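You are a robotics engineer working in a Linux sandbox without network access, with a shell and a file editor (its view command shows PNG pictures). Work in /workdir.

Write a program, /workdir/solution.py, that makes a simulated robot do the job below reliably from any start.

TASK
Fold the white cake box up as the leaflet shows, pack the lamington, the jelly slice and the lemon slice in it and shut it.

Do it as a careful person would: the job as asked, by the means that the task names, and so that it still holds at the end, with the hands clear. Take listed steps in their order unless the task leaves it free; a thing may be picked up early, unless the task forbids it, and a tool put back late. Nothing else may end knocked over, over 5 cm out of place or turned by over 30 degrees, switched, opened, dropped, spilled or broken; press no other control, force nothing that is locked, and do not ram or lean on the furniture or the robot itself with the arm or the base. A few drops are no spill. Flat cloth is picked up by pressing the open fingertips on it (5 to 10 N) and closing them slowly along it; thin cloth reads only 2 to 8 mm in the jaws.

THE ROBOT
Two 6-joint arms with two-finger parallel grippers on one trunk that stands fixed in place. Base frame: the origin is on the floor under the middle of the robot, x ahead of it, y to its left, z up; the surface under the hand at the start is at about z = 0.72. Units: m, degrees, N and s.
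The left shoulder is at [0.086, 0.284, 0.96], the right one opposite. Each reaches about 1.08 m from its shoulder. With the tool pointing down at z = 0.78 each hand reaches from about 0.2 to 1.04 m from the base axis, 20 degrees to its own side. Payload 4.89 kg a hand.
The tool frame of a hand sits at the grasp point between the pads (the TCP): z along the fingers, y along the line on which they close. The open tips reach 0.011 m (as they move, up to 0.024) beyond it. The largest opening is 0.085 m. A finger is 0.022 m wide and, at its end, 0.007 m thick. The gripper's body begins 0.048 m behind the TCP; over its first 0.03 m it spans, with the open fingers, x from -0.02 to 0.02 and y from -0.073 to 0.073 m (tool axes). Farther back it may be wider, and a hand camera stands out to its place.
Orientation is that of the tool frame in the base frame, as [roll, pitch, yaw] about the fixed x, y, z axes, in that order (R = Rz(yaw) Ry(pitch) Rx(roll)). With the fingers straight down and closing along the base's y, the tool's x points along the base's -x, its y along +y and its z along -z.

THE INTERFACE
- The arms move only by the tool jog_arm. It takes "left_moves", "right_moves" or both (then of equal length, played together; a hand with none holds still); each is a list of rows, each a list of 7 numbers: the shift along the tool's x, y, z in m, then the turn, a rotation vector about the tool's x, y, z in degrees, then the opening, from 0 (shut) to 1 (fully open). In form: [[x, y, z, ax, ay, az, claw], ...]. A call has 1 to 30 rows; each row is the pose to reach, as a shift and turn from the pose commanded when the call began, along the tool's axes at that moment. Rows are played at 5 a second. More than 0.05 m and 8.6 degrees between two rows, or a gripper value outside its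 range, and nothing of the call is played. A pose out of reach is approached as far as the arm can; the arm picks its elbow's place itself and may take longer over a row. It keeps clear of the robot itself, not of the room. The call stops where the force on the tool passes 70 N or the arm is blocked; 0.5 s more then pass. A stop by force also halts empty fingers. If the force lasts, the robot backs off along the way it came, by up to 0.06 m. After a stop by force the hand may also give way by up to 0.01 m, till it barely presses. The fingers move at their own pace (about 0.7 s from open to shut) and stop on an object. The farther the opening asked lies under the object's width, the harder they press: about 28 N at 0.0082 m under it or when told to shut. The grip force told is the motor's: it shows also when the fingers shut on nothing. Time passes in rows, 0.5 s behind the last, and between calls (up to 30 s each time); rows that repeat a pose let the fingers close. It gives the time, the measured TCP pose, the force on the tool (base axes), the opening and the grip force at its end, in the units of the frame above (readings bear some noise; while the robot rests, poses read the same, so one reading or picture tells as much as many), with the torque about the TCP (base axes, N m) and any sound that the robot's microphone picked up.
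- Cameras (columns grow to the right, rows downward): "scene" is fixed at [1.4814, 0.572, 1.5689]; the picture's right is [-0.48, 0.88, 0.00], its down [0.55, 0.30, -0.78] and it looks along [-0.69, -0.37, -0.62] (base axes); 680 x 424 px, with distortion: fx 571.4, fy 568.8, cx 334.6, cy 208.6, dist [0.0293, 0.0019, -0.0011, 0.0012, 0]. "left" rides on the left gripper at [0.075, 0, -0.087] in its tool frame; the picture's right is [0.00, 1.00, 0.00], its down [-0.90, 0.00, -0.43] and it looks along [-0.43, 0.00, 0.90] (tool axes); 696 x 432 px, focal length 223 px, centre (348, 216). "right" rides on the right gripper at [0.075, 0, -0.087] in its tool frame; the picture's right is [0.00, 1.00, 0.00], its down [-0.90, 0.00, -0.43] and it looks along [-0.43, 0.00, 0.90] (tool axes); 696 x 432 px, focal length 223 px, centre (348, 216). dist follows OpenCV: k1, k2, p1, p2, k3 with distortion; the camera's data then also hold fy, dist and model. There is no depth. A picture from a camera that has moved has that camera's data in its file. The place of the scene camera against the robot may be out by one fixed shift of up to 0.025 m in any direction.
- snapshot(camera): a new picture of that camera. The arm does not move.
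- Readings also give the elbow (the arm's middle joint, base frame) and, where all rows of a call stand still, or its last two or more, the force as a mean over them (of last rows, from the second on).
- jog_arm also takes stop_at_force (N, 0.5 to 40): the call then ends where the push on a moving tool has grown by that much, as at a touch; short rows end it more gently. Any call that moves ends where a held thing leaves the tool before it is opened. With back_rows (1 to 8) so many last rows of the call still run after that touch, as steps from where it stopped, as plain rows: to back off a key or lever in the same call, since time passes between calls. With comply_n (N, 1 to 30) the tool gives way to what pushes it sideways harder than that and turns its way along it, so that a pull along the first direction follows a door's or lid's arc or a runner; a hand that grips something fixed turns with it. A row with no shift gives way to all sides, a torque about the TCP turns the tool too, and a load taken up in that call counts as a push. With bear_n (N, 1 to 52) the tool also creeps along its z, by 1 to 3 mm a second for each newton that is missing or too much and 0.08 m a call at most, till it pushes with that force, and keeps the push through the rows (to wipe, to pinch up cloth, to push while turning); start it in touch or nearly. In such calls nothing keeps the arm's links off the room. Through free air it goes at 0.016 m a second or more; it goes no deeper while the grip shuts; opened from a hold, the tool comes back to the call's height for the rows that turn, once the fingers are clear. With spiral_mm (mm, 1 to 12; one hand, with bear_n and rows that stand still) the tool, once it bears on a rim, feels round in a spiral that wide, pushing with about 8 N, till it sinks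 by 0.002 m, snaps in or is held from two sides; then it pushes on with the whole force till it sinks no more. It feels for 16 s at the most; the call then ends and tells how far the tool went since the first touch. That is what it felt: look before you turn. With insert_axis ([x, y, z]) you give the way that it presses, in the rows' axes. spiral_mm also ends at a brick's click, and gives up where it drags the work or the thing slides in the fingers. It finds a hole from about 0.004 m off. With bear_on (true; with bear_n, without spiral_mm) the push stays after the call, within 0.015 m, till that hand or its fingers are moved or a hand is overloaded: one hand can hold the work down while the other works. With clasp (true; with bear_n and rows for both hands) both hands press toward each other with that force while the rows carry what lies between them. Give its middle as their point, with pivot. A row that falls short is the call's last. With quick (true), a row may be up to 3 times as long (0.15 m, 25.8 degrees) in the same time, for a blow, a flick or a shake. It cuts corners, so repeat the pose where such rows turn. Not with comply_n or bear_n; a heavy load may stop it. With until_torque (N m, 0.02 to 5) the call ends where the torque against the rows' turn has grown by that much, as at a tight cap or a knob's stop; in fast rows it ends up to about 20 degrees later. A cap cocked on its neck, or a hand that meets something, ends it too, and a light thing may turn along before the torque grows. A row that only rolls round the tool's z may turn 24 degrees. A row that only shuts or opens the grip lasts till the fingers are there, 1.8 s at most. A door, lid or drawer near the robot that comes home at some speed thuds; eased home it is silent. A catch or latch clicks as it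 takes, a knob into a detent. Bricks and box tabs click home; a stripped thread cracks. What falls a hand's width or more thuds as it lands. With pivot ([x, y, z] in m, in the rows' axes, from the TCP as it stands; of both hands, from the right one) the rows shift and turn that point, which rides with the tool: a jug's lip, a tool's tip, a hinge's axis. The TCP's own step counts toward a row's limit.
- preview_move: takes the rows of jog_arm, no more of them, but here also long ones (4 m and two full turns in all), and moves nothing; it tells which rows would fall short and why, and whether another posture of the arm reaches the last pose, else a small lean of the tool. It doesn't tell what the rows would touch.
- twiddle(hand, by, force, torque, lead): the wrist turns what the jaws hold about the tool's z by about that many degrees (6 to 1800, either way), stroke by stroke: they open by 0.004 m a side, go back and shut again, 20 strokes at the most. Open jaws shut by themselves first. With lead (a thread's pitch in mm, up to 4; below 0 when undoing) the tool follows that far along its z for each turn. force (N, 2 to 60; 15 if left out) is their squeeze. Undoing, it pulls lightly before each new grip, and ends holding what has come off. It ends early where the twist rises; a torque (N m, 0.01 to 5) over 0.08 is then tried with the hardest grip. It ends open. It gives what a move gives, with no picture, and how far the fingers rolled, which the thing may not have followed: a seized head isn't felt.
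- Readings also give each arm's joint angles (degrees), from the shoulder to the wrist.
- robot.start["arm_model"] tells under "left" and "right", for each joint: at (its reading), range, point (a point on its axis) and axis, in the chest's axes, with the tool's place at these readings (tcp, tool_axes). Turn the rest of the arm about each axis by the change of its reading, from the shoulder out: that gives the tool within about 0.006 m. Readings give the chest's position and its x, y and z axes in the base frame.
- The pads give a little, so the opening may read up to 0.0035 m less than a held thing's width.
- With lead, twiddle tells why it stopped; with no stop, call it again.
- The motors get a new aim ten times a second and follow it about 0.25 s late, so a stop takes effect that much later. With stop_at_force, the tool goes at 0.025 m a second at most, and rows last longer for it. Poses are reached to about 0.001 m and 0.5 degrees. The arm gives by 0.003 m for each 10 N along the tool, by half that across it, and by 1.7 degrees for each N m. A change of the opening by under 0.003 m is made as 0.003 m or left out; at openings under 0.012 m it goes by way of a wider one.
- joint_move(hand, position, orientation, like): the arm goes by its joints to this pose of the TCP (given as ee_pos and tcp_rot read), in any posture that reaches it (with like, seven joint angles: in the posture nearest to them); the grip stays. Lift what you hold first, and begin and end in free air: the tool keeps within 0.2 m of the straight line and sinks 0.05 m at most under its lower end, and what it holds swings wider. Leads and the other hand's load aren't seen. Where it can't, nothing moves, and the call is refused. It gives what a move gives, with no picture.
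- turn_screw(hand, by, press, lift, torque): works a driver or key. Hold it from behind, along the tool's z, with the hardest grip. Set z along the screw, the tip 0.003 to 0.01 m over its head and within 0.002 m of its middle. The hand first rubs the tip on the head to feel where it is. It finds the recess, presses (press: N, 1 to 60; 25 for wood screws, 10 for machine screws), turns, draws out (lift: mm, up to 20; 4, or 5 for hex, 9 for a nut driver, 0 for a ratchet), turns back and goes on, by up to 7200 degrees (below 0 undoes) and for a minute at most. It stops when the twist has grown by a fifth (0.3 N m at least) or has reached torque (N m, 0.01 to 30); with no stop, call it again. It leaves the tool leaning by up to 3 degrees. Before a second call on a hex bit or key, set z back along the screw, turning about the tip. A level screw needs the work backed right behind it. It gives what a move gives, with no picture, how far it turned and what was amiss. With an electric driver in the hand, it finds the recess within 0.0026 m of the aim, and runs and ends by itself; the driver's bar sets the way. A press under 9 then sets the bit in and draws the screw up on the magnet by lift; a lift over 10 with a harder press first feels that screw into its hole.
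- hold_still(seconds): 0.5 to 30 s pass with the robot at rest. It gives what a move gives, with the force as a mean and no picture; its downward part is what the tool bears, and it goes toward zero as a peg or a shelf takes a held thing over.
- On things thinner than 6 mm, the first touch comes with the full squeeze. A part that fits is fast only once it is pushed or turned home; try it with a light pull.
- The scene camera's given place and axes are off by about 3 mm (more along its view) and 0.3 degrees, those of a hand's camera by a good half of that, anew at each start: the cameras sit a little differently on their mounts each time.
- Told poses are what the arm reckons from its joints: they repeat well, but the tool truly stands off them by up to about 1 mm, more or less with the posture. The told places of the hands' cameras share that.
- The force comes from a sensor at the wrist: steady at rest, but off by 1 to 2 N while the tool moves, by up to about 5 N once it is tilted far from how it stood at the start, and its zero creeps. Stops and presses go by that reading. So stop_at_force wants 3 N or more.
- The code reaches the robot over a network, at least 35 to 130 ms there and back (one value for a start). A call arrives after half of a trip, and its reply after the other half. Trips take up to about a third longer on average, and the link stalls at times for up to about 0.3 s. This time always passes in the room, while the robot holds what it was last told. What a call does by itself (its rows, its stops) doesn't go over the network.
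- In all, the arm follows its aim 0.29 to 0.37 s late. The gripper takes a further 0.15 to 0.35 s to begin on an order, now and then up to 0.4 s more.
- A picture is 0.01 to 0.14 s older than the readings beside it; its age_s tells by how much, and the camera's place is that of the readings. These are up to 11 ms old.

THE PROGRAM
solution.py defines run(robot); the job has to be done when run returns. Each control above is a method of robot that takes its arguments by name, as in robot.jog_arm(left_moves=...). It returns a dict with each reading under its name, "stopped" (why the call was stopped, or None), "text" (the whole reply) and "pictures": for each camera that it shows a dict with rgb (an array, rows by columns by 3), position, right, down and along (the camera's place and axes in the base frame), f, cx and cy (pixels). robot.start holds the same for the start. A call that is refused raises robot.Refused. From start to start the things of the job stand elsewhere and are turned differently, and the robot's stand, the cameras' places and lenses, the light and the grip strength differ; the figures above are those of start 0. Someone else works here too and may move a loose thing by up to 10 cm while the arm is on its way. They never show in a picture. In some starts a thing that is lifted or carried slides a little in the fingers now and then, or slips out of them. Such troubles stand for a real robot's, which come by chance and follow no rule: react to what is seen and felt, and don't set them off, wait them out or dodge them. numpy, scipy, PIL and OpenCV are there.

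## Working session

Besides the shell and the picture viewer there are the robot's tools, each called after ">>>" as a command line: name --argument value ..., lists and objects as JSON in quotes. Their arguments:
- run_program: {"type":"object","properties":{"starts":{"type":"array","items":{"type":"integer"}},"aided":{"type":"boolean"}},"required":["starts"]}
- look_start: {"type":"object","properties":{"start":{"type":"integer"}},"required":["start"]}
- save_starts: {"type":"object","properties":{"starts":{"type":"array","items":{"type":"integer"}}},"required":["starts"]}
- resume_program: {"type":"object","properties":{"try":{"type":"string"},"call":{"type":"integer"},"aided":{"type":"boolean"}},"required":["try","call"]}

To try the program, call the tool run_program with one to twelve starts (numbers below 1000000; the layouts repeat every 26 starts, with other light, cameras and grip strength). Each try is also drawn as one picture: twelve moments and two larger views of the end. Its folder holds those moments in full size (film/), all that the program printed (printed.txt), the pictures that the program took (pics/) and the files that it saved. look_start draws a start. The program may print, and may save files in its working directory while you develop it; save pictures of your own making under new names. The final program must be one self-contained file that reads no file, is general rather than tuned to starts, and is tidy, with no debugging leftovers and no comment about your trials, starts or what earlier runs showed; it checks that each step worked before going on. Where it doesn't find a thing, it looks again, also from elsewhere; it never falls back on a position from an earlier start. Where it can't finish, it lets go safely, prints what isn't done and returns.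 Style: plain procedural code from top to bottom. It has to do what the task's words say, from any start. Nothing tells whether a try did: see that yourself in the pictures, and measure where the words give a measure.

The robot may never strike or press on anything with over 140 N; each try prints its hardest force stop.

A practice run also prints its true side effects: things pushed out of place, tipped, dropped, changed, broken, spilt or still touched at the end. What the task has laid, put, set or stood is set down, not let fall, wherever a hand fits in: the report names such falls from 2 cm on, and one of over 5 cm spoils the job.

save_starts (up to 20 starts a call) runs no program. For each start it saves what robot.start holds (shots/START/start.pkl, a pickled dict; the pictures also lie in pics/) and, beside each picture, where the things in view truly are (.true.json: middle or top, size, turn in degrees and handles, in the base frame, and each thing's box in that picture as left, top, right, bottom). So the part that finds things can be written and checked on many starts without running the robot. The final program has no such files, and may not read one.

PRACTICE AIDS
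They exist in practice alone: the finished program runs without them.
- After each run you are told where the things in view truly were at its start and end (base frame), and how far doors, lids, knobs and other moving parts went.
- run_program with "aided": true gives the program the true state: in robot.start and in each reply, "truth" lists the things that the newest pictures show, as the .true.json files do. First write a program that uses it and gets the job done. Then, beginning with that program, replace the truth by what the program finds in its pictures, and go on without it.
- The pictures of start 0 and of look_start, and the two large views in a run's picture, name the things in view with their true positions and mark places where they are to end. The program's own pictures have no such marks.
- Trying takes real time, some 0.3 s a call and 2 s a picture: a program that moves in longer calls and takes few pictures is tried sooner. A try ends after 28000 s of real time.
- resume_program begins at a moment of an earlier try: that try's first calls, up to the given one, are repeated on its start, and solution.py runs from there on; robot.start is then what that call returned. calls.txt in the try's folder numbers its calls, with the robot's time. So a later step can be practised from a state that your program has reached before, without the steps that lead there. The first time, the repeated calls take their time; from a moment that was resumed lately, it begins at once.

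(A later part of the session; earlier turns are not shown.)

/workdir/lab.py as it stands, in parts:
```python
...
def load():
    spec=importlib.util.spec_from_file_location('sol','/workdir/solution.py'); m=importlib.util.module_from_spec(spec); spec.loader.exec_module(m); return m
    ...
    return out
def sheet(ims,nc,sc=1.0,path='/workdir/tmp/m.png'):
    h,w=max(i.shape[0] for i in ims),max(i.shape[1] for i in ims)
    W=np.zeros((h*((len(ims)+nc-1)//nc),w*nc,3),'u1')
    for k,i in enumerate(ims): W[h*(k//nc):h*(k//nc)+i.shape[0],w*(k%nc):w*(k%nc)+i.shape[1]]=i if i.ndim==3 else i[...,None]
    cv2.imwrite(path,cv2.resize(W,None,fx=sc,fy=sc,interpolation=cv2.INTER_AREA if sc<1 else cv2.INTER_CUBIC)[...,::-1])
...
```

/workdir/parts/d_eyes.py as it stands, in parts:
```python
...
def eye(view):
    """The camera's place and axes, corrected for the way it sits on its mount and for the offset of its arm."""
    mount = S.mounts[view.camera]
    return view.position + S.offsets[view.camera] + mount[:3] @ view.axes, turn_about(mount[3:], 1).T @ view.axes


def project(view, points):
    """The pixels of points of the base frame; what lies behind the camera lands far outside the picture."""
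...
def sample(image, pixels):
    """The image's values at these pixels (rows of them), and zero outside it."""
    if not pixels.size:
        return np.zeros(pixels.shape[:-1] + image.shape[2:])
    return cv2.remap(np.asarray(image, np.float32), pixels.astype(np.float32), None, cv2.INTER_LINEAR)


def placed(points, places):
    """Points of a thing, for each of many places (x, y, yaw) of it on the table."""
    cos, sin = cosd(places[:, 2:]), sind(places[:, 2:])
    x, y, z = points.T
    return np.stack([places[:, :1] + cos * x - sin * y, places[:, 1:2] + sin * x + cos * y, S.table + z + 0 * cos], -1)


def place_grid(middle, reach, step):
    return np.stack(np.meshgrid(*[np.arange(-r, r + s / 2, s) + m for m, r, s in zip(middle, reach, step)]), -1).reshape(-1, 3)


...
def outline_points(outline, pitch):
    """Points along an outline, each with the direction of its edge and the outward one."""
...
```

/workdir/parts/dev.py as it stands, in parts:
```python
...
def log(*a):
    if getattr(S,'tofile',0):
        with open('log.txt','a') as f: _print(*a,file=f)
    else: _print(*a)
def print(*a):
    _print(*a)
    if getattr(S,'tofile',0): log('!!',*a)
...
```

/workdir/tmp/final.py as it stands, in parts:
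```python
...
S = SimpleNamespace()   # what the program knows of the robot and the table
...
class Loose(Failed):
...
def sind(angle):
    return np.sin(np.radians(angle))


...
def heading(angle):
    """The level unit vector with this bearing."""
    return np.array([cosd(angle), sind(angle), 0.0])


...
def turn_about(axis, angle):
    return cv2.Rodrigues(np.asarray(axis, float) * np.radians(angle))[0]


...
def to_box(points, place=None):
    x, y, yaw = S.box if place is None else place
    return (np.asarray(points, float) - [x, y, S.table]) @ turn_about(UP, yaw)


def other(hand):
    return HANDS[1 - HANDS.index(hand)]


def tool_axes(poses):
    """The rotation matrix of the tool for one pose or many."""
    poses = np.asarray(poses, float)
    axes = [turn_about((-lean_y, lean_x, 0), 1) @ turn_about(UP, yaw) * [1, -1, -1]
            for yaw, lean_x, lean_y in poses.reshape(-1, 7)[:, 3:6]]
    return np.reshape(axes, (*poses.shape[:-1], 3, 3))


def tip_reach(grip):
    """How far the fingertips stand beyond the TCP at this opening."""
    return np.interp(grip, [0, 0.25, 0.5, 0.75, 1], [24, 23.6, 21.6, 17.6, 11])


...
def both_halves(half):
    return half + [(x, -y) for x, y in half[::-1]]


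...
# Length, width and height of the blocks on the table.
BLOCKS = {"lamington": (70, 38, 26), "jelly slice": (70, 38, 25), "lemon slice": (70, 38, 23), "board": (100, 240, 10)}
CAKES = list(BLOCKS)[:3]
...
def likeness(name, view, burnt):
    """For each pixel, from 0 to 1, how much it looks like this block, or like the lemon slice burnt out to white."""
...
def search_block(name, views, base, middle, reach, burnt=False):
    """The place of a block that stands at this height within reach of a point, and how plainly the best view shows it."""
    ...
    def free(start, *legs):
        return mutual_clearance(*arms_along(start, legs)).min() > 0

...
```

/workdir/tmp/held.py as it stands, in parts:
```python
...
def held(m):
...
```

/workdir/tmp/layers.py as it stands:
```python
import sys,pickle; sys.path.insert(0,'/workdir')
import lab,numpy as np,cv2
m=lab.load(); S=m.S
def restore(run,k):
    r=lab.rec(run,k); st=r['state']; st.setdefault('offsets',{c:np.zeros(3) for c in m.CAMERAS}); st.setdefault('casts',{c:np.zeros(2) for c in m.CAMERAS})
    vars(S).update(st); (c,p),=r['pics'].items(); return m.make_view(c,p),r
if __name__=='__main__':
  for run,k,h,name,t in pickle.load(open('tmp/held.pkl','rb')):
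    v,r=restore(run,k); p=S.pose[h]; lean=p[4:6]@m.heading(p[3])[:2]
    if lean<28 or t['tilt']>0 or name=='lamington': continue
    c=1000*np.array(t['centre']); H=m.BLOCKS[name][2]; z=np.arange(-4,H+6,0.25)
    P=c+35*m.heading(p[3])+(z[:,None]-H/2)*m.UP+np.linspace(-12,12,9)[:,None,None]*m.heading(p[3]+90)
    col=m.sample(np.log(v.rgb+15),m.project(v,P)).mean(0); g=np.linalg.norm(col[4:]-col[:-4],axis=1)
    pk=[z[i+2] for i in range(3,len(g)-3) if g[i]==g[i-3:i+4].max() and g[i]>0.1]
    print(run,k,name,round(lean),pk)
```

```bash
cd /workdir && cat > tmp/ef.py <<'E'
import sys,pickle,glob,time; sys.path.insert(0,'/workdir'); sys.path.insert(0,'/workdir/tmp')
import lab,numpy as np,cv2
from layers import m,S,restore
from types import SimpleNamespace
P=SimpleNamespace(blur=1.0,gap=1.5,cap=0.5,shrink=1.0,prior=0.002,parts=2)
LAYERS={"lamington":(), "jelly slice":(8,18), "lemon slice":(17,)}
def cake_lines(name,eye):
    length,width,height=m.BLOCKS[name]; r=P.shrink*(name=='lamington')
    corners=np.array([(1,1),(-1,1),(-1,-1),(1,-1)])*(length/2-r,width/2-r/2); top=height-r
    lines=[]
    for a,b in zip(corners,np.roll(corners,-1,0)):
        if (eye[:2]-(a+b)/2)@(a+b)>0:
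            lines+=[[(*a,z),(*b,z)] for z in (r,*LAYERS[name],*([top] if LAYERS[name] else []))]+[[(*c,r),(*c,top)] for c in (a,b)]
        else: lines.append([(*a,top),(*b,top)])
    return np.array(lines)-[0,0,height/2]
def edge_fit(view,name,middles,axes):
    k=len(middles)//2; lines=cake_lines(name,(m.eye(view)[0]-middles[k])@axes[k])
    ends=m.project(view,middles[:,None,None]+np.einsum('nij,lkj->nlki',axes,lines))
    a,b=ends[:,:,0],ends[:,:,1]; n=(b-a)[...,::-1]*[1,-1]; ln=np.linalg.norm(n,axis=-1,keepdims=True); n=n/np.maximum(ln,1e-6)
    img=np.log(cv2.GaussianBlur(view.rgb,(0,0),P.blur)+20)
    t=np.linspace(0.1,0.9,12)[:,None]; pts=a[:,:,None]+(b-a)[:,:,None]*t
    d=0
    for s in (1,-1): d=d+s*m.sample(img,(pts+s*P.gap*n[:,:,None]).reshape(len(middles),-1,2))
    d=np.linalg.norm(d.reshape(len(middles),len(lines),P.parts,-1,3).mean(3),axis=-1)
    return np.sqrt(np.minimum(d,P.cap)/P.cap).mean((1,2)) if P.cap<5 else np.log1p(d/0.15).mean((1,2))
def seat(view,hand,name,lean):
    pose=S.pose[hand]; A=m.tool_axes(pose); tip=pose[:3]+A[:,2]*m.tip_reach(pose[6]); best=np.zeros(3)
    for reach,step in (((24,14,27),(2,2,3)),((2,2,3),(0.5,0.5,1))):
        g=m.place_grid(best,reach,step); L=lean+g[:,2]
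        ax=A@np.swapaxes(m.tool_axes(np.outer(L,[0,0,0,0,1,0,0])),1,2)
        loc=np.stack([g[:,0]+10*m.sind(L),0*L,g[:,1]+m.BLOCKS[name][2]/2-6-11*np.abs(m.sind(L))],1)
        mid=tip+np.einsum('nij,nj->ni',ax,loc)
        sc=edge_fit(view,name,mid,ax); i=(sc-P.prior*np.linalg.norm(g*[1,1,0.5],axis=1)).argmax(); best=g[i]
    return best,sc[i],mid[i],ax[i]
def run(verbose=True):
    E=[]
    for run,k,h,name,t,v,st in DATA:
        vars(S).update(st); p=S.pose[h]; ah=m.heading(p[3]); lean=p[4:6]@ah[:2]
        b,sc,mid,ax=seat(v,h,name,lean); e=1000*np.array(t['centre'])-mid
        E.append((e@ah,e[2],abs(b[2])-t['tilt'],sc))
        if verbose and (np.abs(E[-1][:2]).max()>2.5 or abs(E[-1][2])>5 or abs(b[0])>4): print(run,k,name[:5],round(lean),b,np.round(E[-1],2))
    E=np.array(E); print(vars(P),'rms',np.sqrt((E[:,:3]**2).mean(0)),'max',np.abs(E[:,:3]).max(0),'score',np.round(np.percentile(E[:,3],[0,10,50]),2).tolist())
DATA=[]
for r,k,h,name,t in pickle.load(open('tmp/held.pkl','rb')):
    v,rec=restore(r,k); DATA.append((r,k,h,name,t,v,rec['state']))
if __name__=='__main__':
    t=time.time(); run(); print(time.time()-t)
E
OMP_NUM_THREADS=1 python3 tmp/ef.py
```

```text
043_start27 74 lamin 42 [ 4.5 13.  26. ] [ -6.4 -15.7  26.    1. ]
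043_start27 78 jelly -42 [-1.5 -5.   6. ] [0.1 4.9 6.  0.9]
043_start27 85 lemon -36 [ 2.5  0.5 -6. ] [0.2 1.2 6.  0.9]
043_start29 65 lamin 36 [-23.5 -10.   18. ] [ 9.7 15.4 18.   0.9]
043_start29 69 jelly 42 [-14.  -6.  12.] [7.8 7.2 6.  1. ]
043_start29 72 lemon 30 [-12.    4.5  27. ] [ 8.4  0.9 21.   0.8]
043_start31 62 lamin 6 [-12.  -15.5  15. ] [ 3.7 14.3 14.   0.9]
043_start31 66 jelly 12 [-2.5 -1.5 -1. ] [0.9 2.8 0.  0.9]
043_start31 71 lemon -12 [ -2. -10. -11.] [ 4.8 11.2 11.   0.9]
043_start39 67 lamin -18 [ 16. -16.   3.] [-14.8  13.2   3.    0.8]
043_start39 71 jelly -6 [ -2.5 -10.5 -12. ] [ 6.5 11.2 12.   1. ]
043_start39 75 lemon 0 [-0.5 -7.5 -7. ] [4.5 8.4 7.  0.8]
044_start32 66 lamin 0 [ 23.5 -15.   -8. ] [-21.3  18.8   8.    0.8]
044_start32 70 jelly 0 [  0.  -10.5 -20. ] [ 5.5 11.4 19.   0.9]
044_start32 74 lemon -12 [ -1.5  -9.5 -10. ] [ 3.1  8.8 10.   0.9]
044_start34 74 lamin -30 [ -1.  -5. -22.] [ 7.7  3.4 22.   0.9]
044_start34 80 jelly 0 [  0.  -13.5 -18. ] [ 5.1 11.6 18.   1. ]
044_start34 84 lemon 0 [ -3.5  -8.  -21. ] [ 8.2  8.5 21.   0.8]
044_start36 64 lamin 30 [-13.5 -12.5   7. ] [12.4 14.3  7.   0.9]
044_start36 69 jelly -24 [ 0.5 -7.  -2. ] [1.  7.4 1.  1. ]
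044_start36 73 lemon 18 [-8. -9.  5.] [ 6.4 11.2  5.   0.8]
044_start59 67 lamin -18 [-12.5  10.  -30. ] [ 11.1 -12.6  30.    0.8]
044_start59 71 jelly 30 [-6.  -3.5  0. ] [3.5 2.8 0.  0.8]
044_start59 75 lemon -36 [  2.5   6.5 -18. ] [-0.9 -6.  12.   0.9]
045_start40 66 lamin 24 [-4. -9. -6.] [7.3 6.5 6.  0.9]
045_start40 75 jelly 24 [-8. -5. -2.] [7.7 5.2 2.  0.9]
045_start40 79 lemon 24 [-4.  -3.5 -1. ] [5.  3.5 1.  0.8]
045_start41 68 lamin 0 [ -2.5  -3.5 -12. ] [ 4.7  5.2 12.   0.8]
045_start41 72 jelly 0 [ -2.5 -11.  -20. ] [ 5.4 12.1 20.   0.9]
045_start41 76 lemon 0 [ -4.5 -15.  -21. ] [11.1 16.  21.   0.9]
045_start42 64 lamin 0 [-6.5 -7.5  4. ] [4.1 8.  3.  0.8]
045_start42 68 jelly 12 [-10.5  -3.5 -23. ] [12.5 -2.7 23.   0.8]
045_start42 72 lemon -36 [ 2.5 -5.  -4. ] [-1.3  5.6  4.   0.9]
045_start45 64 lamin 0 [-18.5  11.5  24. ] [22.5 -4.6 22.   0.9]
045_start45 68 jelly 0 [ -2.   -9.5 -20. ] [ 5.5 11.1 20.   0.9]
045_start45 72 lemon 0 [  2.  -5. -19.] [ 2.4  9.8 19.   0.9]
045_start47 66 lamin 0 [-9.  -8.5 -1. ] [5.8 9.1 1.  0.9]
045_start47 75 jelly 0 [  0.5 -13.  -24. ] [ 5.  15.2 24.   0.9]
045_start47 79 lemon 0 [  2.  -6. -18.] [ 0.1  8.7 18.   0.9]
045_start49 71 lamin -24 [-14.  -8.  27.] [ 8.   9.8 27.   0.8]
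045_start49 75 jelly -36 [ 3. -3. -9.] [0.6 2.9 9.  1. ]
045_start49 81 lemon 42 [-3.  -3.5 -5. ] [2.5 3.1 5.  0.8]
045_start50 66 lamin 42 [-24. -13. -11.] [26.9  6.5 11.   0.9]
045_start50 70 jelly 30 [-4.5 -2.5  2. ] [0.7 1.1 1.  0.9]
045_start51 64 lamin -30 [-8. -6.  6.] [8.1 6.  6.  0.8]
045_start51 70 jelly 0 [  2. -13. -20.] [ 4.5 12.5 20.   0.9]
045_start51 74 lemon 0 [ -3. -16. -21.] [10.6 17.4 20.   0.9]
045_start64 64 lamin 12 [ -4. -10. -10.] [ 5.9  6.4 10.   0.9]
045_start70 66 lamin -6 [-0.5 -5.5 -7. ] [2.8 7.5 6.  0.8]
045_start70 70 jelly -18 [-0.5 -8.  -6. ] [2.8 8.6 6.  1. ]
045_start70 74 lemon 0 [ -2. -16. -21.] [11.9 17.9 21.   0.9]
045_start89 64 lamin 0 [-7.5 -0.5  6. ] [6.3 1.7 6.  0.9]
045_start89 68 jelly 0 [  2.  -13.5 -19. ] [ 6.2 11.9 19.   0.9]
045_start89 72 lemon 0 [ -6. -16. -21.] [12.5 15.3 21.   0.9]
046_start48 80 lamin -18 [-1.  -6.5 -3. ] [1.1 7.7 3.  0.8]
046_start55 86 lamin 42 [ -5.5  -2.5 -14. ] [ 8.5  0.1 14.   0.9]
046_start55 90 jelly 48 [-20.   -5.5   6. ] [11.   6.5  6.   1. ]
046_start55 97 jelly 48 [-20.5  -5.5   5. ] [11.6  7.   5.   0.9]
046_start57 74 lamin 12 [ -5.  -11.5 -10. ] [ 8.4  8.7 10.   0.9]
046_start57 82 jelly 12 [-11.5 -13.    8. ] [ 7.1 15.9  8.   0.8]
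046_start57 87 lemon -12 [ -1.  -6. -11.] [ 3.3  6.4 11.   0.9]
046_start57 94 lemon -12 [-0.5 -9.5 -7. ] [2.9 5.7 6.  0.8]
046_start60 68 lamin -30 [ 24.  -4. -17.] [-19.4  10.5  17.    0.8]
046_start60 75 lamin -30 [ 22.  -12.5 -17. ] [-14.5  18.7  17.    0.8]
046_start71 80 lamin 0 [-22.5   9.   28. ] [20.3  5.1 27.   0.9]
046_start71 84 jelly 0 [  0. -11. -21.] [ 4.3 12.9 21.   0.9]
046_start71 91 jelly 0 [  0. -11. -22.] [ 4.5 12.9 22.   0.9]
046_start71 99 lemon 0 [-1.5 -7.  -3. ] [2.6 7.3 3.  0.8]
046_start72 90 lamin 24 [-19.   -8.5  21. ] [ 4.2 15.2 21.   0.9]
046_start72 94 jelly 12 [ -6.   0. -23.] [ 6.5 -8.5 23.   0.8]
046_start72 106 jelly -12 [ -2.5 -12.  -15. ] [ 5.3 12.  15.   1. ]
046_start72 115 lemon -6 [ -1.  -9. -15.] [ 5.7 11.1 15.   0.9]
056_start124 65 lamin 18 [-10.  -8.  -5.] [7.6 6.7 5.  0.8]
056_start124 69 jelly -12 [  6. -13. -15.] [-0.9  7.1 14.   0.9]
056_start124 74 lemon 0 [ -6.   4. -26.] [ 7.3 -3.5 26.   0.8]
056_start133 65 lamin 42 [ -7.   -1.5 -10. ] [ 5.5 -0.3 10.   0.9]
056_start133 69 jelly 48 [ -5.    7.5 -15. ] [-8.  -9.6 15.   0.9]
056_start133 75 jelly 48 [-12.5  -3.5   5. ] [3.5 3.9 5.  0.9]
056_start133 78 jelly -6 [ -2.5 -10.5 -14. ] [ 5.6 11.2 14.   1. ]
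056_start133 82 lemon -30 [ 15. -16.  -3.] [  0.5   4.1 -10.    0.9]
{'blur': 1.0, 'gap': 1.5, 'cap': 0.5, 'shrink': 1.0, 'prior': 0.002, 'parts': 2} rms [ 8.5  9.7 14.6] max [26.9 18.8 30. ] score [0.75, 0.8, 0.88]
14.087488412857056
```

```bash
cd /workdir && cat > tmp/ef2.py <<'E'
from ef import *
ims=[]
for run_,k,h,name,t,v,st in [DATA[i] for i in eval(sys.argv[1])]:
    vars(S).update(st); p=S.pose[h]; ah=m.heading(p[3]); lean=p[4:6]@ah[:2]
    b,sc,mid,ax=seat(v,h,name,lean); c=1000*np.array(t['centre']); R=m.turn_about(m.UP,p[3])
    im=cv2.resize(v.rgb.astype('u1'),None,fx=2,fy=2,interpolation=cv2.INTER_CUBIC)
    for mm,aa,col in ((c,R,(0,255,0)),(mid,ax,(255,0,255))):
        for l in cake_lines(name,(m.eye(v)[0]-mm)@aa):
            q=(((m.project(v,mm+l@aa.T)+0.5)*2-0.5)*16).round().astype(int); cv2.line(im,tuple(q[0]),tuple(q[1]),col,1,cv2.LINE_AA,4)
    print(run_,k,sc,edge_fit(v,name,c[None],R[None]))
    ims.append(im[290:700,540:860])
lab.sheet(ims,4)
E
OMP_NUM_THREADS=1 python3 tmp/ef2.py "[12,13,14,15,16,17,18,19]"
```

```text
044_start32 66 0.82194656 [0.6]
044_start32 70 0.95388055 [0.7]
044_start32 74 0.9158324 [0.7]
044_start34 74 0.8654156 [0.6]
044_start34 80 0.9589408 [0.7]
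044_start34 84 0.801579 [0.6]
044_start36 64 0.8799328 [0.6]
044_start36 69 0.9628928 [0.7]
```

View /workdir/tmp/m.png

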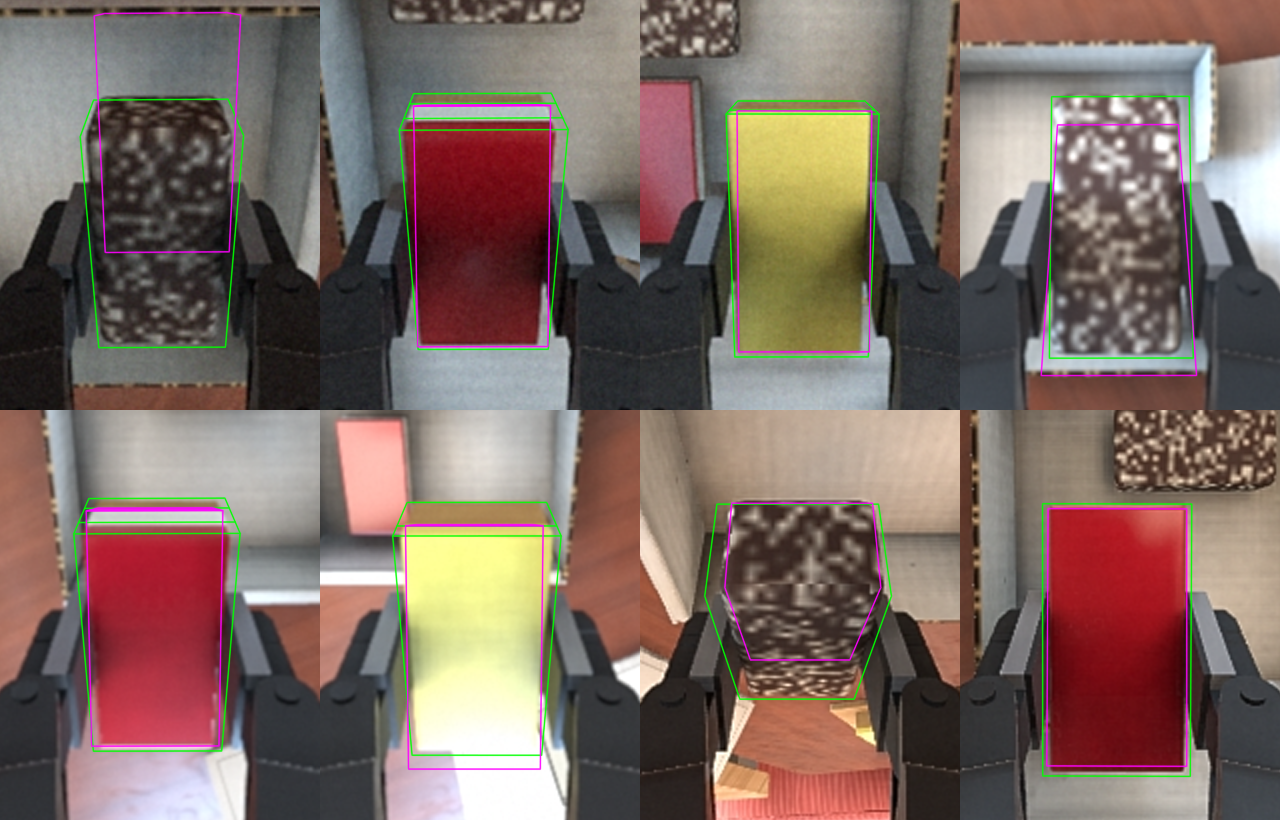

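```bash
cd /workdir && cat > tmp/ef.py <<'E'
import sys,pickle,glob,time; sys.path.insert(0,'/workdir'); sys.path.insert(0,'/workdir/tmp')
import lab,numpy as np,cv2
from layers import m,S,restore
from types import SimpleNamespace
P=SimpleNamespace(blur=1.0,gap=1.5,knee=0.15,shrink=0.0,prior=0.004,parts=2,extra=0.3,region=1.0,edge=1.0,rg=4)
LAYERS={"lamington":(), "jelly slice":(8,18), "lemon slice":(17,)}
def cake_lines(name,eye,width):
    length,_,height=m.BLOCKS[name]; r=P.shrink*(name=='lamington')
    corners=np.array([(1,1),(-1,1),(-1,-1),(1,-1)])*(length/2-r,width/2-r/2); top=height-r
    lines=[]
    for a,b in zip(corners,np.roll(corners,-1,0)):
        if (eye[:2]-(a+b)/2)@(a+b)>0:
            lines+=[[(*a,z),(*b,z)] for z in (r,*LAYERS[name],*([top] if LAYERS[name] else []))]+[[(*c,r),(*c,top)] for c in (a,b)]
        else: lines.append([(*a,top),(*b,top)])
    return np.array(lines)-[0,0,height/2]
def silhouette(name,eye,width):
    """probes inside the liked part and outside the whole"""
    length,_,height=m.BLOCKS[name]; g=P.rg
    low={'lamington':0,'jelly slice':18,'lemon slice':17}[name]; y=np.linspace(-1,1,7)*(width/2-g); x=np.linspace(-1,1,7)*(length/2-g)
    ends=eye[0]>length/2
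    inn=[(length/2,b,low+min(g,3)) if ends else (length/2-g,b,height) for b in y]+[(-length/2+g,b,height) for b in y]+[(a,s*(width/2-g),height) for a in x for s in (1,-1)]
    out=[(length/2,b,(low if name=='jelly slice' else 0)-g) if ends else (length/2+g,b,height) for b in y]+[(-length/2-g/2,b,height+g/2) for b in y]+[(a,s*(width/2+g),height) for a in x for s in (1,-1)]
    return np.array(inn+out)-[0,0,height/2],np.repeat([1,-1],len(inn))/len(inn)
def edge_fit(view,name,middles,axes,eye,width):
    lines=cake_lines(name,eye,width)
    ends=m.project(view,middles[:,None,None]+np.einsum('nij,lkj->nlki',axes,lines))
    a,b=ends[:,:,0],ends[:,:,1]; n=(b-a)[...,::-1]*[1,-1]; ln=np.linalg.norm(n,axis=-1,keepdims=True); n=n/np.maximum(ln,1e-6)
    img=np.log(cv2.GaussianBlur(view.rgb,(0,0),P.blur)+20)
    t=np.linspace(0.1,0.9,12)[:,None]; pts=a[:,:,None]+(b-a)[:,:,None]*t
    d=0
    for s in (1,-1): d=d+s*m.sample(img,(pts+s*P.gap*n[:,:,None]).reshape(len(middles),-1,2))
    d=np.linalg.norm(d.reshape(len(middles),len(lines),P.parts,-1,3).mean(3),axis=-1)
    sc=(d/(d+P.knee)).mean((1,2))
    pts,w=silhouette(name,eye,width)
    return P.edge*sc+P.region*m.sample(view.like,m.project(view,middles[:,None]+np.einsum('nij,kj->nki',axes,pts)))@w
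def seat(view,hand,name,lean):
    pose=S.pose[hand]; A=m.tool_axes(pose); tip=pose[:3]+A[:,2]*m.tip_reach(pose[6]); best=np.zeros(3); eye=None
    for reach,step in (((24,14,24),(2,2,4)),((2,2,4),(0.5,0.5,1))):
        g=m.place_grid(best,reach,step); L=lean+g[:,2]
        ax=A@np.swapaxes(m.tool_axes(np.outer(L,[0,0,0,0,1,0,0])),1,2)
        loc=np.stack([g[:,0]+10*m.sind(L),0*L,g[:,1]+m.BLOCKS[name][2]/2-6-11*np.abs(m.sind(L))],1)
        mid=tip+np.einsum('nij,nj->ni',ax,loc)
        if eye is None: eye=(m.eye(view)[0]-mid[len(g)//2])@ax[len(g)//2]
        sc=edge_fit(view,name,mid,ax,eye,85*pose[6]+P.extra); i=(sc-P.prior*np.linalg.norm(g*[1,1,0.5],axis=1)).argmax(); best=g[i]
    return best,sc[i],mid[i],ax[i]
def run(verbose=True):
    E=[]
    for run,k,h,name,t,v,st in DATA:
        vars(S).update(st); p=S.pose[h]; ah=m.heading(p[3]); lean=p[4:6]@ah[:2]
        b,sc,mid,ax=seat(v,h,name,lean); e=1000*np.array(t['centre'])-mid
        E.append((e@ah,e[2],np.degrees(np.arccos(ax[2,2]))-t['tilt'],sc))
        if verbose and (np.abs(E[-1][:2]).max()>4 or abs(b[0])>6): print(len(E)-1,run,k,name[:5],round(lean),b,np.round(E[-1],2))
    E=np.array(E); N=np.array([d[3] for d in DATA]); print(list(vars(P).values()))
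    for n in m.CAKES: F=E[N==n]; print('   ',n[:5],'mean',F[:,:3].mean(0),'rms',np.sqrt((F[:,:3]**2).mean(0)),'max',np.abs(F[:,:3]).max(0),'score',np.round(np.percentile(F[:,3],[0,10,50]),2).tolist())
DATA=[]
for r,k,h,name,t in pickle.load(open('tmp/held.pkl','rb')):
    v,rec=restore(r,k); v.free[:]=True; v.like=m.likeness(name,v,False); DATA.append((r,k,h,name,t,v,rec['state']))
if __name__=='__main__':
    for a in sys.argv[1:] or ['']:
        old=dict(vars(P)); vars(P).update(eval(f'dict({a})')); run(len(sys.argv)<3); vars(P).update(old)
E
OMP_NUM_THREADS=1 python3 tmp/ef.py "" "region=0" "edge=0" "prior=0.01" "extra=-1" "extra=1.3" "gap=2.5,blur=1.5"
```

```text
[1.0, 1.5, 0.15, 0.0, 0.004, 2, 0.3, 1.0, 1.0, 4]
    lamin mean [2.6 3.4 4.8] rms [4.  4.4 7.5] max [ 8.7  8.4 22. ] score [1.31, 1.34, 1.51]
    jelly mean [0.8 1.7 3.2] rms [2.3 2.7 4.9] max [ 6.   6.6 20. ] score [1.29, 1.34, 1.47]
    lemon mean [0.3 1.1 2. ] rms [1.4 2.  4.5] max [ 3.   4.5 17. ] score [1.13, 1.38, 1.63]
[1.0, 1.5, 0.15, 0.0, 0.004, 2, 0.3, 0, 1.0, 4]
    lamin mean [3.2 3.5 6.9] rms [7.4 7.1 9.2] max [22.9 14.3 25. ] score [0.63, 0.68, 0.74]
    jelly mean [2.2 2.5 8. ] rms [ 3.5  5.5 11.5] max [ 7.1 13.9 25. ] score [0.67, 0.68, 0.77]
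    lemon mean [1.2 3.  3.6] rms [3.4 5.4 8. ] max [11.8 17.5 21. ] score [0.57, 0.64, 0.71]
[1.0, 1.5, 0.15, 0.0, 0.004, 2, 0.3, 1.0, 0, 4]
    lamin mean [0.6 1.2 6.4] rms [2.2 2.7 8.8] max [ 6.4  5.8 25. ] score [0.68, 0.71, 0.83]
    jelly mean [-3.  -1.8  4.4] rms [4.3 4.3 6.5] max [11.9  9.8 23. ] score [0.57, 0.62, 0.8]
    lemon mean [-1.5 -1.   1.9] rms [3.4 2.8 5.8] max [11.6  7.6 25. ] score [0.62, 0.76, 0.95]
[1.0, 1.5, 0.15, 0.0, 0.01, 2, 0.3, 1.0, 1.0, 4]
    lamin mean [2.2 3.3 3.3] rms [3.7 4.  4.4] max [ 8.7  8.4 10. ] score [1.31, 1.33, 1.5]
    jelly mean [-0.5  1.4  2.5] rms [3.2 2.2 3. ] max [12.7  5.9  7. ] score [1.12, 1.31, 1.47]
    lemon mean [-0.1  0.7  1.7] rms [1.2 1.6 4.4] max [ 2.9  4.1 17. ] score [1.12, 1.38, 1.61]
[1.0, 1.5, 0.15, 0.0, 0.004, 2, -1, 1.0, 1.0, 4]
    lamin mean [1.7 2.4 nan] rms [3.1 3.2 nan] max [7.  7.1 nan] score [1.26, 1.34, 1.51]
    jelly mean [0.2 1.3 2.4] rms [1.6 2.3 3. ] max [4.  5.5 6. ] score [1.11, 1.3, 1.47]
    lemon mean [-0.2  0.5  2.4] rms [1.9 2.6 5.8] max [ 6.9  8.9 23. ] score [1.11, 1.37, 1.63]
[1.0, 1.5, 0.15, 0.0, 0.004, 2, 1.3, 1.0, 1.0, 4]
    lamin mean [4.  4.5 5.8] rms [5.4 5.2 8.6] max [ 9.4 10.8 28. ] score [1.32, 1.33, 1.48]
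    jelly mean [1.5 2.4 2.3] rms [3. 3. 3.] max [8.  6.8 6. ] score [1.32, 1.34, 1.48]
    lemon mean [0.8 1.9 1.5] rms [1.8 2.5 3.8] max [ 5.2  4.7 15. ] score [1.13, 1.39, 1.62]
[1.5, 2.5, 0.15, 0.0, 0.004, 2, 0.3, 1.0, 1.0, 4]
    lamin mean [2.1 2.6 5.6] rms [3.5 3.9 8.3] max [ 7.7  9.9 25. ] score [1.32, 1.39, 1.55]
    jelly mean [0.7 1.4 3.5] rms [2.  3.1 6. ] max [ 4.8  7.8 27. ] score [1.35, 1.37, 1.51]
    lemon mean [0.1 1.  1.6] rms [1.2 1.9 4.4] max [ 2.9  4.5 17. ] score [1.18, 1.43, 1.68]/workdir/tmp/ef.py:51: RuntimeWarning: invalid value encountered in arccos
  E.append((e@ah,e[2],np.degrees(np.arccos(ax[2,2]))-t['tilt'],sc))
```

```bash
cd /workdir && cat > tmp/ef3.py <<'E'
import sys,pickle,glob,time; sys.path.insert(0,'/workdir'); sys.path.insert(0,'/workdir/tmp')
import lab,numpy as np,cv2
from layers import m,S,restore
from types import SimpleNamespace
P=SimpleNamespace(g=2.5,prior=0.004,own=1,oth=1,extra=-1,low=1)
LOW={'lamington':0,'jelly slice':18,'lemon slice':17}
def probes(name,images,base,gap,near,width):
    length,_,height=m.BLOCKS[name]
    rows=m.outline_points(m.both_halves([(length/2,width/2),(-length/2,width/2)]),2+gap)
    edge,out=rows[:,0]+(base+height)*m.UP,rows[:,2]; res=[]
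    for view,image in images:
        e=m.to_box(m.eye(view)[0],near); facing=((e-edge)*out).sum(1)>0
        inner,outer=edge.copy(),edge.copy()
        inner[facing,2]=base+LOW[name]; outer[facing,2]=base+(LOW[name] if name=='jelly slice' else 0)
        ray=edge-e; ray/=np.linalg.norm(ray,axis=1,keepdims=True)
        step=np.cross(ray,np.cross(out,m.UP)); step/=np.linalg.norm(step,axis=1,keepdims=True); step*=np.sign((step*(out-np.outer(np.where(facing,1,-1),m.UP))).sum(1))[:,None]
        w=P.own if view.camera==S.carrier else P.oth
        res.append((view,image,np.vstack([inner-gap*step,outer+gap*step]),w*np.repeat([1,-1],len(edge))/len(edge)))
    return res
def seat(views,hand,name,lean):
    pose=S.pose[hand]; A=m.tool_axes(pose); tip=pose[:3]+A[:,2]*m.tip_reach(pose[6]); ah=m.heading(pose[3])
    c=tip+10*m.sind(lean)*ah; base=c[2]-S.table-6-11*abs(m.sind(lean)); near=np.array([c[0],c[1],pose[3]])
    al=np.arange(-24,24.1,1.0); places=near+al[:,None]*ah; best=(-9,)
    for up in np.arange(-16,6,1.5):
        sc=-P.prior*np.hypot(al,up)
        for v,im,pts,w in probes(name,[(v,v.like) for v in views],base+up,P.g,near,85*pose[6]+P.extra): sc=sc+m.sample(im,m.project(v,m.placed(pts,places)))@w
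        if sc.max()>best[0]: best=(sc.max(),al[sc.argmax()],up)
    return best,np.array([*(c+best[1]*ah)[:2],S.table+base+best[2]+m.BLOCKS[name][2]/2])
def run(verbose=True):
    E=[]
    for run,k,h,name,t,vs,st in DATA:
        vars(S).update(st); p=S.pose[h]; ah=m.heading(p[3]); lean=p[4:6]@ah[:2]
        b,mid=seat(vs,h,name,lean); e=1000*np.array(t['centre'])-mid
        E.append((e@ah,e[2],b[0]))
        if verbose and (np.abs(E[-1][:2]).max()>4 or abs(b[1])>5): print(len(E)-1,run,k,name[:5],round(lean),np.array(b),np.round(E[-1],2),t['tilt'])
    E=np.array(E); N=np.array([d[3] for d in DATA]); print(vars(P))
    for n in m.CAKES: F=E[N==n]; print('   ',n[:5],'mean',F[:,:2].mean(0),'rms',np.sqrt((F[:,:2]**2).mean(0)),'max',np.abs(F[:,:2]).max(0),'score',np.round(np.percentile(F[:,2],[0,10,50]),2).tolist())
DATA=[]
for r,k,h,name,t in pickle.load(open('tmp/held.pkl','rb')):
    v,rec=restore(r,k); v.free[:]=True; v.like=m.likeness(name,v,False); vs=[v]
    try:
        v2,rec2=restore(r,k+(1 if h=='left' else -1))
        if rec2['state']['carrier']==h and v2.camera==m.other(h): v2.like=m.likeness(name,v2,False); vs.append(v2)
    except FileNotFoundError: pass
    DATA.append((r,k,h,name,t,vs,rec['state']))
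if __name__=='__main__':
    print(sum(len(d[5])==2 for d in DATA))
    for a in sys.argv[1:] or ['']:
        old=dict(vars(P)); vars(P).update(eval(f'dict({a})')); run(len(sys.argv)<3); vars(P).update(old)
E
OMP_NUM_THREADS=1 python3 tmp/ef3.py "" "oth=0" "own=0" "g=1.5" "g=1.5,oth=0" "g=1.5,extra=0.3" "g=1.5,extra=-2"; OMP_NUM_THREADS=1 python3 tmp/ef3.py "g=1.5"
```

```text
83
{'g': 2.5, 'prior': 0.004, 'own': 1, 'oth': 1, 'extra': -1, 'low': 1}
    lamin mean [-0.1  1.2] rms [1.3 1.8] max [2.6 3.5] score [0.73, 0.82, 0.97]
    jelly mean [-1.   0.3] rms [2.3 1.2] max [7.9 3.1] score [0.51, 0.56, 0.99]
    lemon mean [-0.9  0.7] rms [1.6 2. ] max [3.8 3.9] score [0.77, 0.89, 1.14]
{'g': 2.5, 'prior': 0.004, 'own': 1, 'oth': 0, 'extra': -1, 'low': 1}
    lamin mean [-0.2  1.2] rms [2.  2.3] max [5.4 5.3] score [0.48, 0.58, 0.73]
    jelly mean [-2.  -0.5] rms [3.3 1.6] max [11.   4.2] score [0.41, 0.53, 0.7]
    lemon mean [-1.3 -0.5] rms [3.5 2.5] max [10.9  8. ] score [0.48, 0.58, 0.86]
{'g': 2.5, 'prior': 0.004, 'own': 0, 'oth': 1, 'extra': -1, 'low': 1}
    lamin mean [0.3 1.5] rms [2.5 2.6] max [10.5  9.3] score [-0.0, 0.15, 0.28]
    jelly mean [-1.9  0.2] rms [4.  1.7] max [13.9  3.7] score [-0.0, 0.04, 0.29]
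    lemon mean [-0.9  1.2] rms [2.4 2.4] max [5.4 6.5] score [-0.0, 0.1, 0.34]
{'g': 1.5, 'prior': 0.004, 'own': 1, 'oth': 1, 'extra': -1, 'low': 1}
    lamin mean [-0.   1.3] rms [2.3 1.8] max [8.4 4.8] score [0.54, 0.58, 0.72]
    jelly mean [-0.4  0.5] rms [1.9 1.5] max [6.7 4.4] score [0.39, 0.43, 0.76]
    lemon mean [-0.7  0.7] rms [1.4 2. ] max [2.8 5. ] score [0.68, 0.78, 0.93]
{'g': 1.5, 'prior': 0.004, 'own': 1, 'oth': 0, 'extra': -1, 'low': 1}
    lamin mean [0.2 1.8] rms [2.9 2.6] max [8.4 6.3] score [0.34, 0.42, 0.55]
    jelly mean [-0.9  0.8] rms [2.6 1.7] max [7.5 4.4] score [0.26, 0.41, 0.59]
    lemon mean [-1.5  0.4] rms [3.3 2. ] max [14.1  5. ] score [0.39, 0.47, 0.66]
{'g': 1.5, 'prior': 0.004, 'own': 1, 'oth': 1, 'extra': 0.3, 'low': 1}
    lamin mean [0.7 2. ] rms [1.8 2.6] max [3.8 6.3] score [0.55, 0.61, 0.77]
    jelly mean [-0.  1.] rms [1.4 1.5] max [3.6 2.9] score [0.4, 0.47, 0.74]
    lemon mean [-0.3  1.5] rms [1.3 2.4] max [3.4 5.3] score [0.75, 0.82, 0.98]
{'g': 1.5, 'prior': 0.004, 'own': 1, 'oth': 1, 'extra': -2, 'low': 1}
    lamin mean [-0.4  0.8] rms [2.8 1.7] max [11.4  3.3] score [0.54, 0.58, 0.67]
    jelly mean [-0.7  0.2] rms [2.4 2. ] max [7.7 6.1] score [0.4, 0.42, 0.75]
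    lemon mean [-1.   0.1] rms [1.5 2. ] max [2.8 5. ] score [0.62, 0.71, 0.88]
83
0 043_start27 74 lamin 42 [ 0.7 -6.  -1. ] [1.  0.6 0.7] 0
3 043_start29 65 lamin 36 [ 0.6 -8.  -1. ] [ 0.8 -0.2  0.7] 0
36 045_start47 66 lamin 0 [0.6 5.  0.5] [-8.4  0.1  0.6] 0
53 045_start70 74 lemon 0 [ 0.9 -1.  -4. ] [2.5 5.  0.9] 0
59 046_start55 90 jelly 48 [  0.4 -11.   -2.5] [3.5 1.6 0.4] 0
60 046_start55 97 jelly 48 [ 0.4 -1.  -1. ] [-6.7  0.8  0.4] 0
67 046_start71 80 lamin 0 [ 0.8 -2.  -5.5] [1.5 4.8 0.8] 1
71 046_start72 90 lamin 24 [ 0.6 -8.  -1. ] [0.3 0.7 0.6] 0
72 046_start72 94 jelly 12 [  0.4  -4.  -10. ] [2.9 4.5 0.4] 0
75 056_start124 65 lamin 18 [ 0.7 -7.  -2.5] [3.5 2.8 0.7] 0
79 056_start133 69 jelly 48 [  0.4 -10.   -1. ] [-2.9  0.7  0.4] 0
80 056_start133 75 jelly 48 [ 0.4 -7.  -1. ] [-0.9  0.4  0.4] 0
82 056_start133 82 lemon -30 [  0.8  14.  -16. ] [0.2 3.1 0.8] 13
{'g': 1.5, 'prior': 0.004, 'own': 1, 'oth': 1, 'extra': -1, 'low': 1}
    lamin mean [-0.   1.3] rms [2.3 1.8] max [8.4 4.8] score [0.54, 0.58, 0.72]
    jelly mean [-0.4  0.5] rms [1.9 1.5] max [6.7 4.4] score [0.39, 0.43, 0.76]
    lemon mean [-0.7  0.7] rms [1.4 2. ] max [2.8 5. ] score [0.68, 0.78, 0.93]
```

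```bash
cd /workdir && cat > tmp/onb.py <<'E'
# on-board single hand views with truth
import sys,pickle,glob,re,os; sys.path.insert(0,'/workdir'); sys.path.insert(0,'/workdir/tmp')
import lab,numpy as np,cv2
from layers import m,S,restore
def items():
    out=[]
    for d in sorted(glob.glob('runs/04[3-7]*')+glob.glob('runs/05[6-9]*')+glob.glob('runs/06*')):
        if not os.path.exists(d+'/log.txt'): continue
        seen=set()
        for l in open(d+'/log.txt'):
            g=re.search(r'see#(\d+) (lamington|jelly slice|lemon slice) .* base (\S+) score (\S+) err',l)
            if g and (g[1],g[2]) not in seen and os.path.exists(f'{d}/keep{int(g[1]):03d}.pkl'):
                seen.add((g[1],g[2])); k=pickle.load(open(f'{d}/keep{int(g[1]):03d}.pkl','rb')); (c,T),=k['truth'].items()
                for t in T:
                    if t['name']==g[2] and c!='scene' and t['tilt']<3 and float(g[4])>0.6: out.append((d[5:],int(g[1]),g[2],t))
    return out
def evaluate(verbose=True):
    E=[]
    for run,k,name,t,v,st in DATA:
        vars(S).update(st); c=1000*np.array(t['centre']); base=round(1000*t['foot_top_z'][0]-720); base=10 if base>7 else 3 if base>1 else 0
        place,plain=m.search_block(name,[v],base,c+[4,-7,0],20); d=c[:2]-place[:2]; ah=m.heading(t['yaw'])[:2]; ray=c-v.position
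        el=np.degrees(np.arcsin(-ray[2]/np.linalg.norm(ray)))
        E.append((d@ah,d@m.heading(t['yaw']+90)[:2],(t['yaw']-place[2]+90)%180-90,plain,el))
        if verbose and (np.abs(E[-1][:3]).max()>4 or plain<0.7): print(run,k,name[:5],np.round(E[-1],2).tolist())
    E=np.array(E); N=np.array([d[2] for d in DATA])
    for n in m.CAKES:
        for tag,sel in (('steep',E[:,4]>=50),('flat ',E[:,4]<50)):
            F=E[(N==n)&sel]; print('   ',n[:5],tag,len(F),'rms',np.sqrt((F[:,:3]**2).mean(0)),'max',np.abs(F[:,:3]).max(0),'plain',np.round(np.percentile(F[:,3],[0,10,50]),2).tolist())
DATA=[]
for r,k,name,t in items():
    v,rec=restore(r,k); DATA.append((r,k,name,t,v,rec['state']))
if __name__=='__main__': evaluate()
E
OMP_NUM_THREADS=1 python3 tmp/onb.py; grep -n "def outline_points" -A14 parts/*.py; cat tmp/ds4.py | head -40
```

```text
045_start49 73 lamin [3.53, 0.24, 0.5, 0.55, 83.18]
045_start49 83 lemon [4.23, 1.84, -0.5, 1.0, 50.4]
045_start50 69 jelly [4.6, -0.28, -0.5, 0.99, 40.21]
046_start48 74 lamin [-24.61, 0.82, 0.5, 0.6, 45.65]
046_start48 81 lamin [0.33, 0.95, 1.5, 0.7, 80.51]
046_start55 72 lamin [-0.86, -4.42, -0.5, 0.57, 29.13]
046_start55 76 lamin [10.32, -4.55, 0.5, 0.63, 28.77]
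046_start55 80 lamin [10.81, -4.65, 0.5, 0.6, 28.6]
046_start55 84 lamin [10.81, -4.65, 0.5, 0.64, 28.58]
046_start55 88 jelly [6.02, 0.08, -0.5, 1.0, 23.6]
046_start55 95 jelly [6.06, -0.48, 0.5, 1.0, 23.63]
046_start55 112 lemon [13.15, 84.9, 73.5, 0.0, 14.47]
046_start55 120 lemon [13.15, 84.9, 73.5, 0.0, 14.49]
046_start55 136 lemon [13.15, 84.9, 73.5, 0.0, 14.53]
046_start55 141 lemon [13.15, 84.9, 73.5, 0.0, 14.44]
046_start55 164 lemon [13.15, 84.9, 73.5, 0.0, 14.38]
046_start55 170 lemon [13.15, 84.9, 73.5, 0.0, 14.31]
046_start55 178 lemon [13.15, 84.9, 73.5, 0.0, 14.38]
046_start55 213 lemon [13.15, 84.9, 73.5, 0.0, 14.43]
046_start55 218 lemon [13.15, 84.9, 73.5, 0.0, 14.37]
046_start55 222 lemon [13.15, 84.9, 73.5, 0.0, 14.42]
046_start55 228 lemon [13.15, 84.9, 73.5, 0.0, 14.4]
046_start55 232 lemon [13.15, 84.9, 73.5, 0.0, 14.43]
046_start55 240 lemon [13.15, 84.9, 73.5, 0.0, 14.41]
046_start72 89 lamin [3.43, 2.95, -2.5, 0.7, 47.37]
046_start72 92 lamin [-1.77, 0.33, -0.5, 0.55, 57.77]
056_start133 67 jelly [9.01, -0.13, 0.5, 0.99, 23.37]
    lamin steep 34 rms [1.9 1.2 1.1] max [3.6 2.1 3.5] plain [0.55, 0.78, 1.0]
    lamin flat  10 rms [9.9 3.1 1. ] max [24.6  4.6  2.5] plain [0.57, 0.6, 0.67]
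    jelly steep 37 rms [1.4 1.2 0.6] max [4.  2.8 1.5] plain [0.71, 0.89, 1.0]
    jelly flat  10 rms [4.4 0.8 0.5] max [9.  2.1 0.5] plain [0.99, 0.99, 1.0]
    lemon steep 30 rms [1.3 1.3 0.6] max [4.2 3.5 1.5] plain [1.0, 1.0, 1.0]
    lemon flat  16 rms [11.9 76.5 66.3] max [13.2 84.9 73.5] plain [0.0, 0.0, 0.0]
parts/d_eyes.py:150:def outline_points(outline, pitch):
parts/d_eyes.py-151-    """Points along an outline, each with the direction of its edge and the outward one."""
parts/d_eyes.py-152-    outline = np.array(outline, float)
parts/d_eyes.py-153-    turn = np.sign(cv2.contourArea(outline.astype(np.float32), oriented=True))
parts/d_eyes.py-154-    rows = []
parts/d_eyes.py-155-    for a, b in zip(outline, np.roll(outline, -1, 0)):
parts/d_eyes.py-156-        length = np.linalg.norm(b - a)
parts/d_eyes.py-157-        count, (x, y) = int(length / pitch), (b - a) / length
parts/d_eyes.py-158-        rows += [[(*(a + (b - a) * (k + 1) / (count + 1)), 0), (x, y, 0), (turn * y, -turn * x, 0)] for k in range(count)]
parts/d_eyes.py-159-    return np.array(rows)
parts/d_eyes.py-160-
parts/d_eyes.py-161-
parts/d_eyes.py-162-def blank_chart():
parts/d_eyes.py-163-    """The flat blank at a pixel per mm, each panel with its number, and the edge points of each panel."""
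parts/d_eyes.py-164-    chart = np.full((700, 700), -1, np.int32)
import sys,glob,os,pickle; sys.path.insert(0,'/workdir'); sys.path.insert(0,'/workdir/tmp')
import lab,svreg,numpy as np
from multiprocessing import Pool
np.set_printoptions(precision=2,suppress=True)
def one(run):
    m=lab.load(); S=m.S; svreg.views(m,f'tmp/sv_{run}.pkl'); casts=S.casts; R=[]; rng=np.random.default_rng(0)
    ks=sorted(int(f[-7:-4]) for f in glob.glob(f'runs/{run}/keep*.pkl'))
    for k in ks[-45:]:
        r=pickle.load(open(f'runs/{run}/keep{k:03d}.pkl','rb')); cam=list(r['pics'])[0]
        if cam=='scene' or r['state'].get('carrier') or r['state']['folds'].get('lid',0)>20 or r['state']['folds'].get('back wall',0)<15: continue
        V=lab.restore(m,run,k); S.casts=casts; v=V[0]
        for n in m.CAKES:
            if n not in S.fresh: continue
            t=S.T[n]; c=1000*np.array(t['centre']); base=round(1000*t['foot_top_z'][0]-720); base=10 if base>7 else 3 if base>1 else 0
            px=m.project(v,m.to_base(m.block_top(n)+base*m.UP,[*c[:2],t['yaw']]))
            if np.linalg.norm(v.position-c)>300 or m.sample(v.free,px[None]).mean()<0.99: continue
            if base==3 and np.hypot(*(v.position-c)[:2])>130: continue
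            p,s=m.search_block(n,V,base,c[:2]+rng.uniform(-10,10,2),130 if base==10 else 20)
            far=c[:2]+170*m.heading(m.bearing(v.position[:2]-c[:2])+rng.uniform(-90,90))[:2]
            fp,fs=m.search_block(n,V,base,far,50)
            if np.hypot(*(fp[:2]-c[:2]))<30: fs=0
            R.append((n,base,run,k,float(s),np.hypot(*(p[:2]-c[:2])),abs((t['yaw']-p[2]+90)%180-90),float(fs)))
    return R
if __name__=='__main__':
    runs=[f[7:-4] for f in sorted(glob.glob('tmp/sv_*.pkl')) if glob.glob(f'runs/{f[7:-4]}/keep*')]
    R=sum(Pool(2).map(one,runs),[])
    for n in ('lamington','jelly slice','lemon slice'):
        for base in (10,3):
            A=[r for r in R if r[:2]==(n,base)]; X=np.array([r[4:] for r in A])
            print(n,base,len(A),'score',np.percentile(X[:,0],[0,5,50]),'err',np.percentile(X[:,1],[50,95,100]),'yaw',np.percentile(X[:,2],[50,100]),'false',np.sort(X[:,3])[-3:])
            print('    ',[(r[2],r[3],round(r[4],2),round(float(r[5]),1)) for r in A if r[4]<0.72 or r[5]>6][:8])
```

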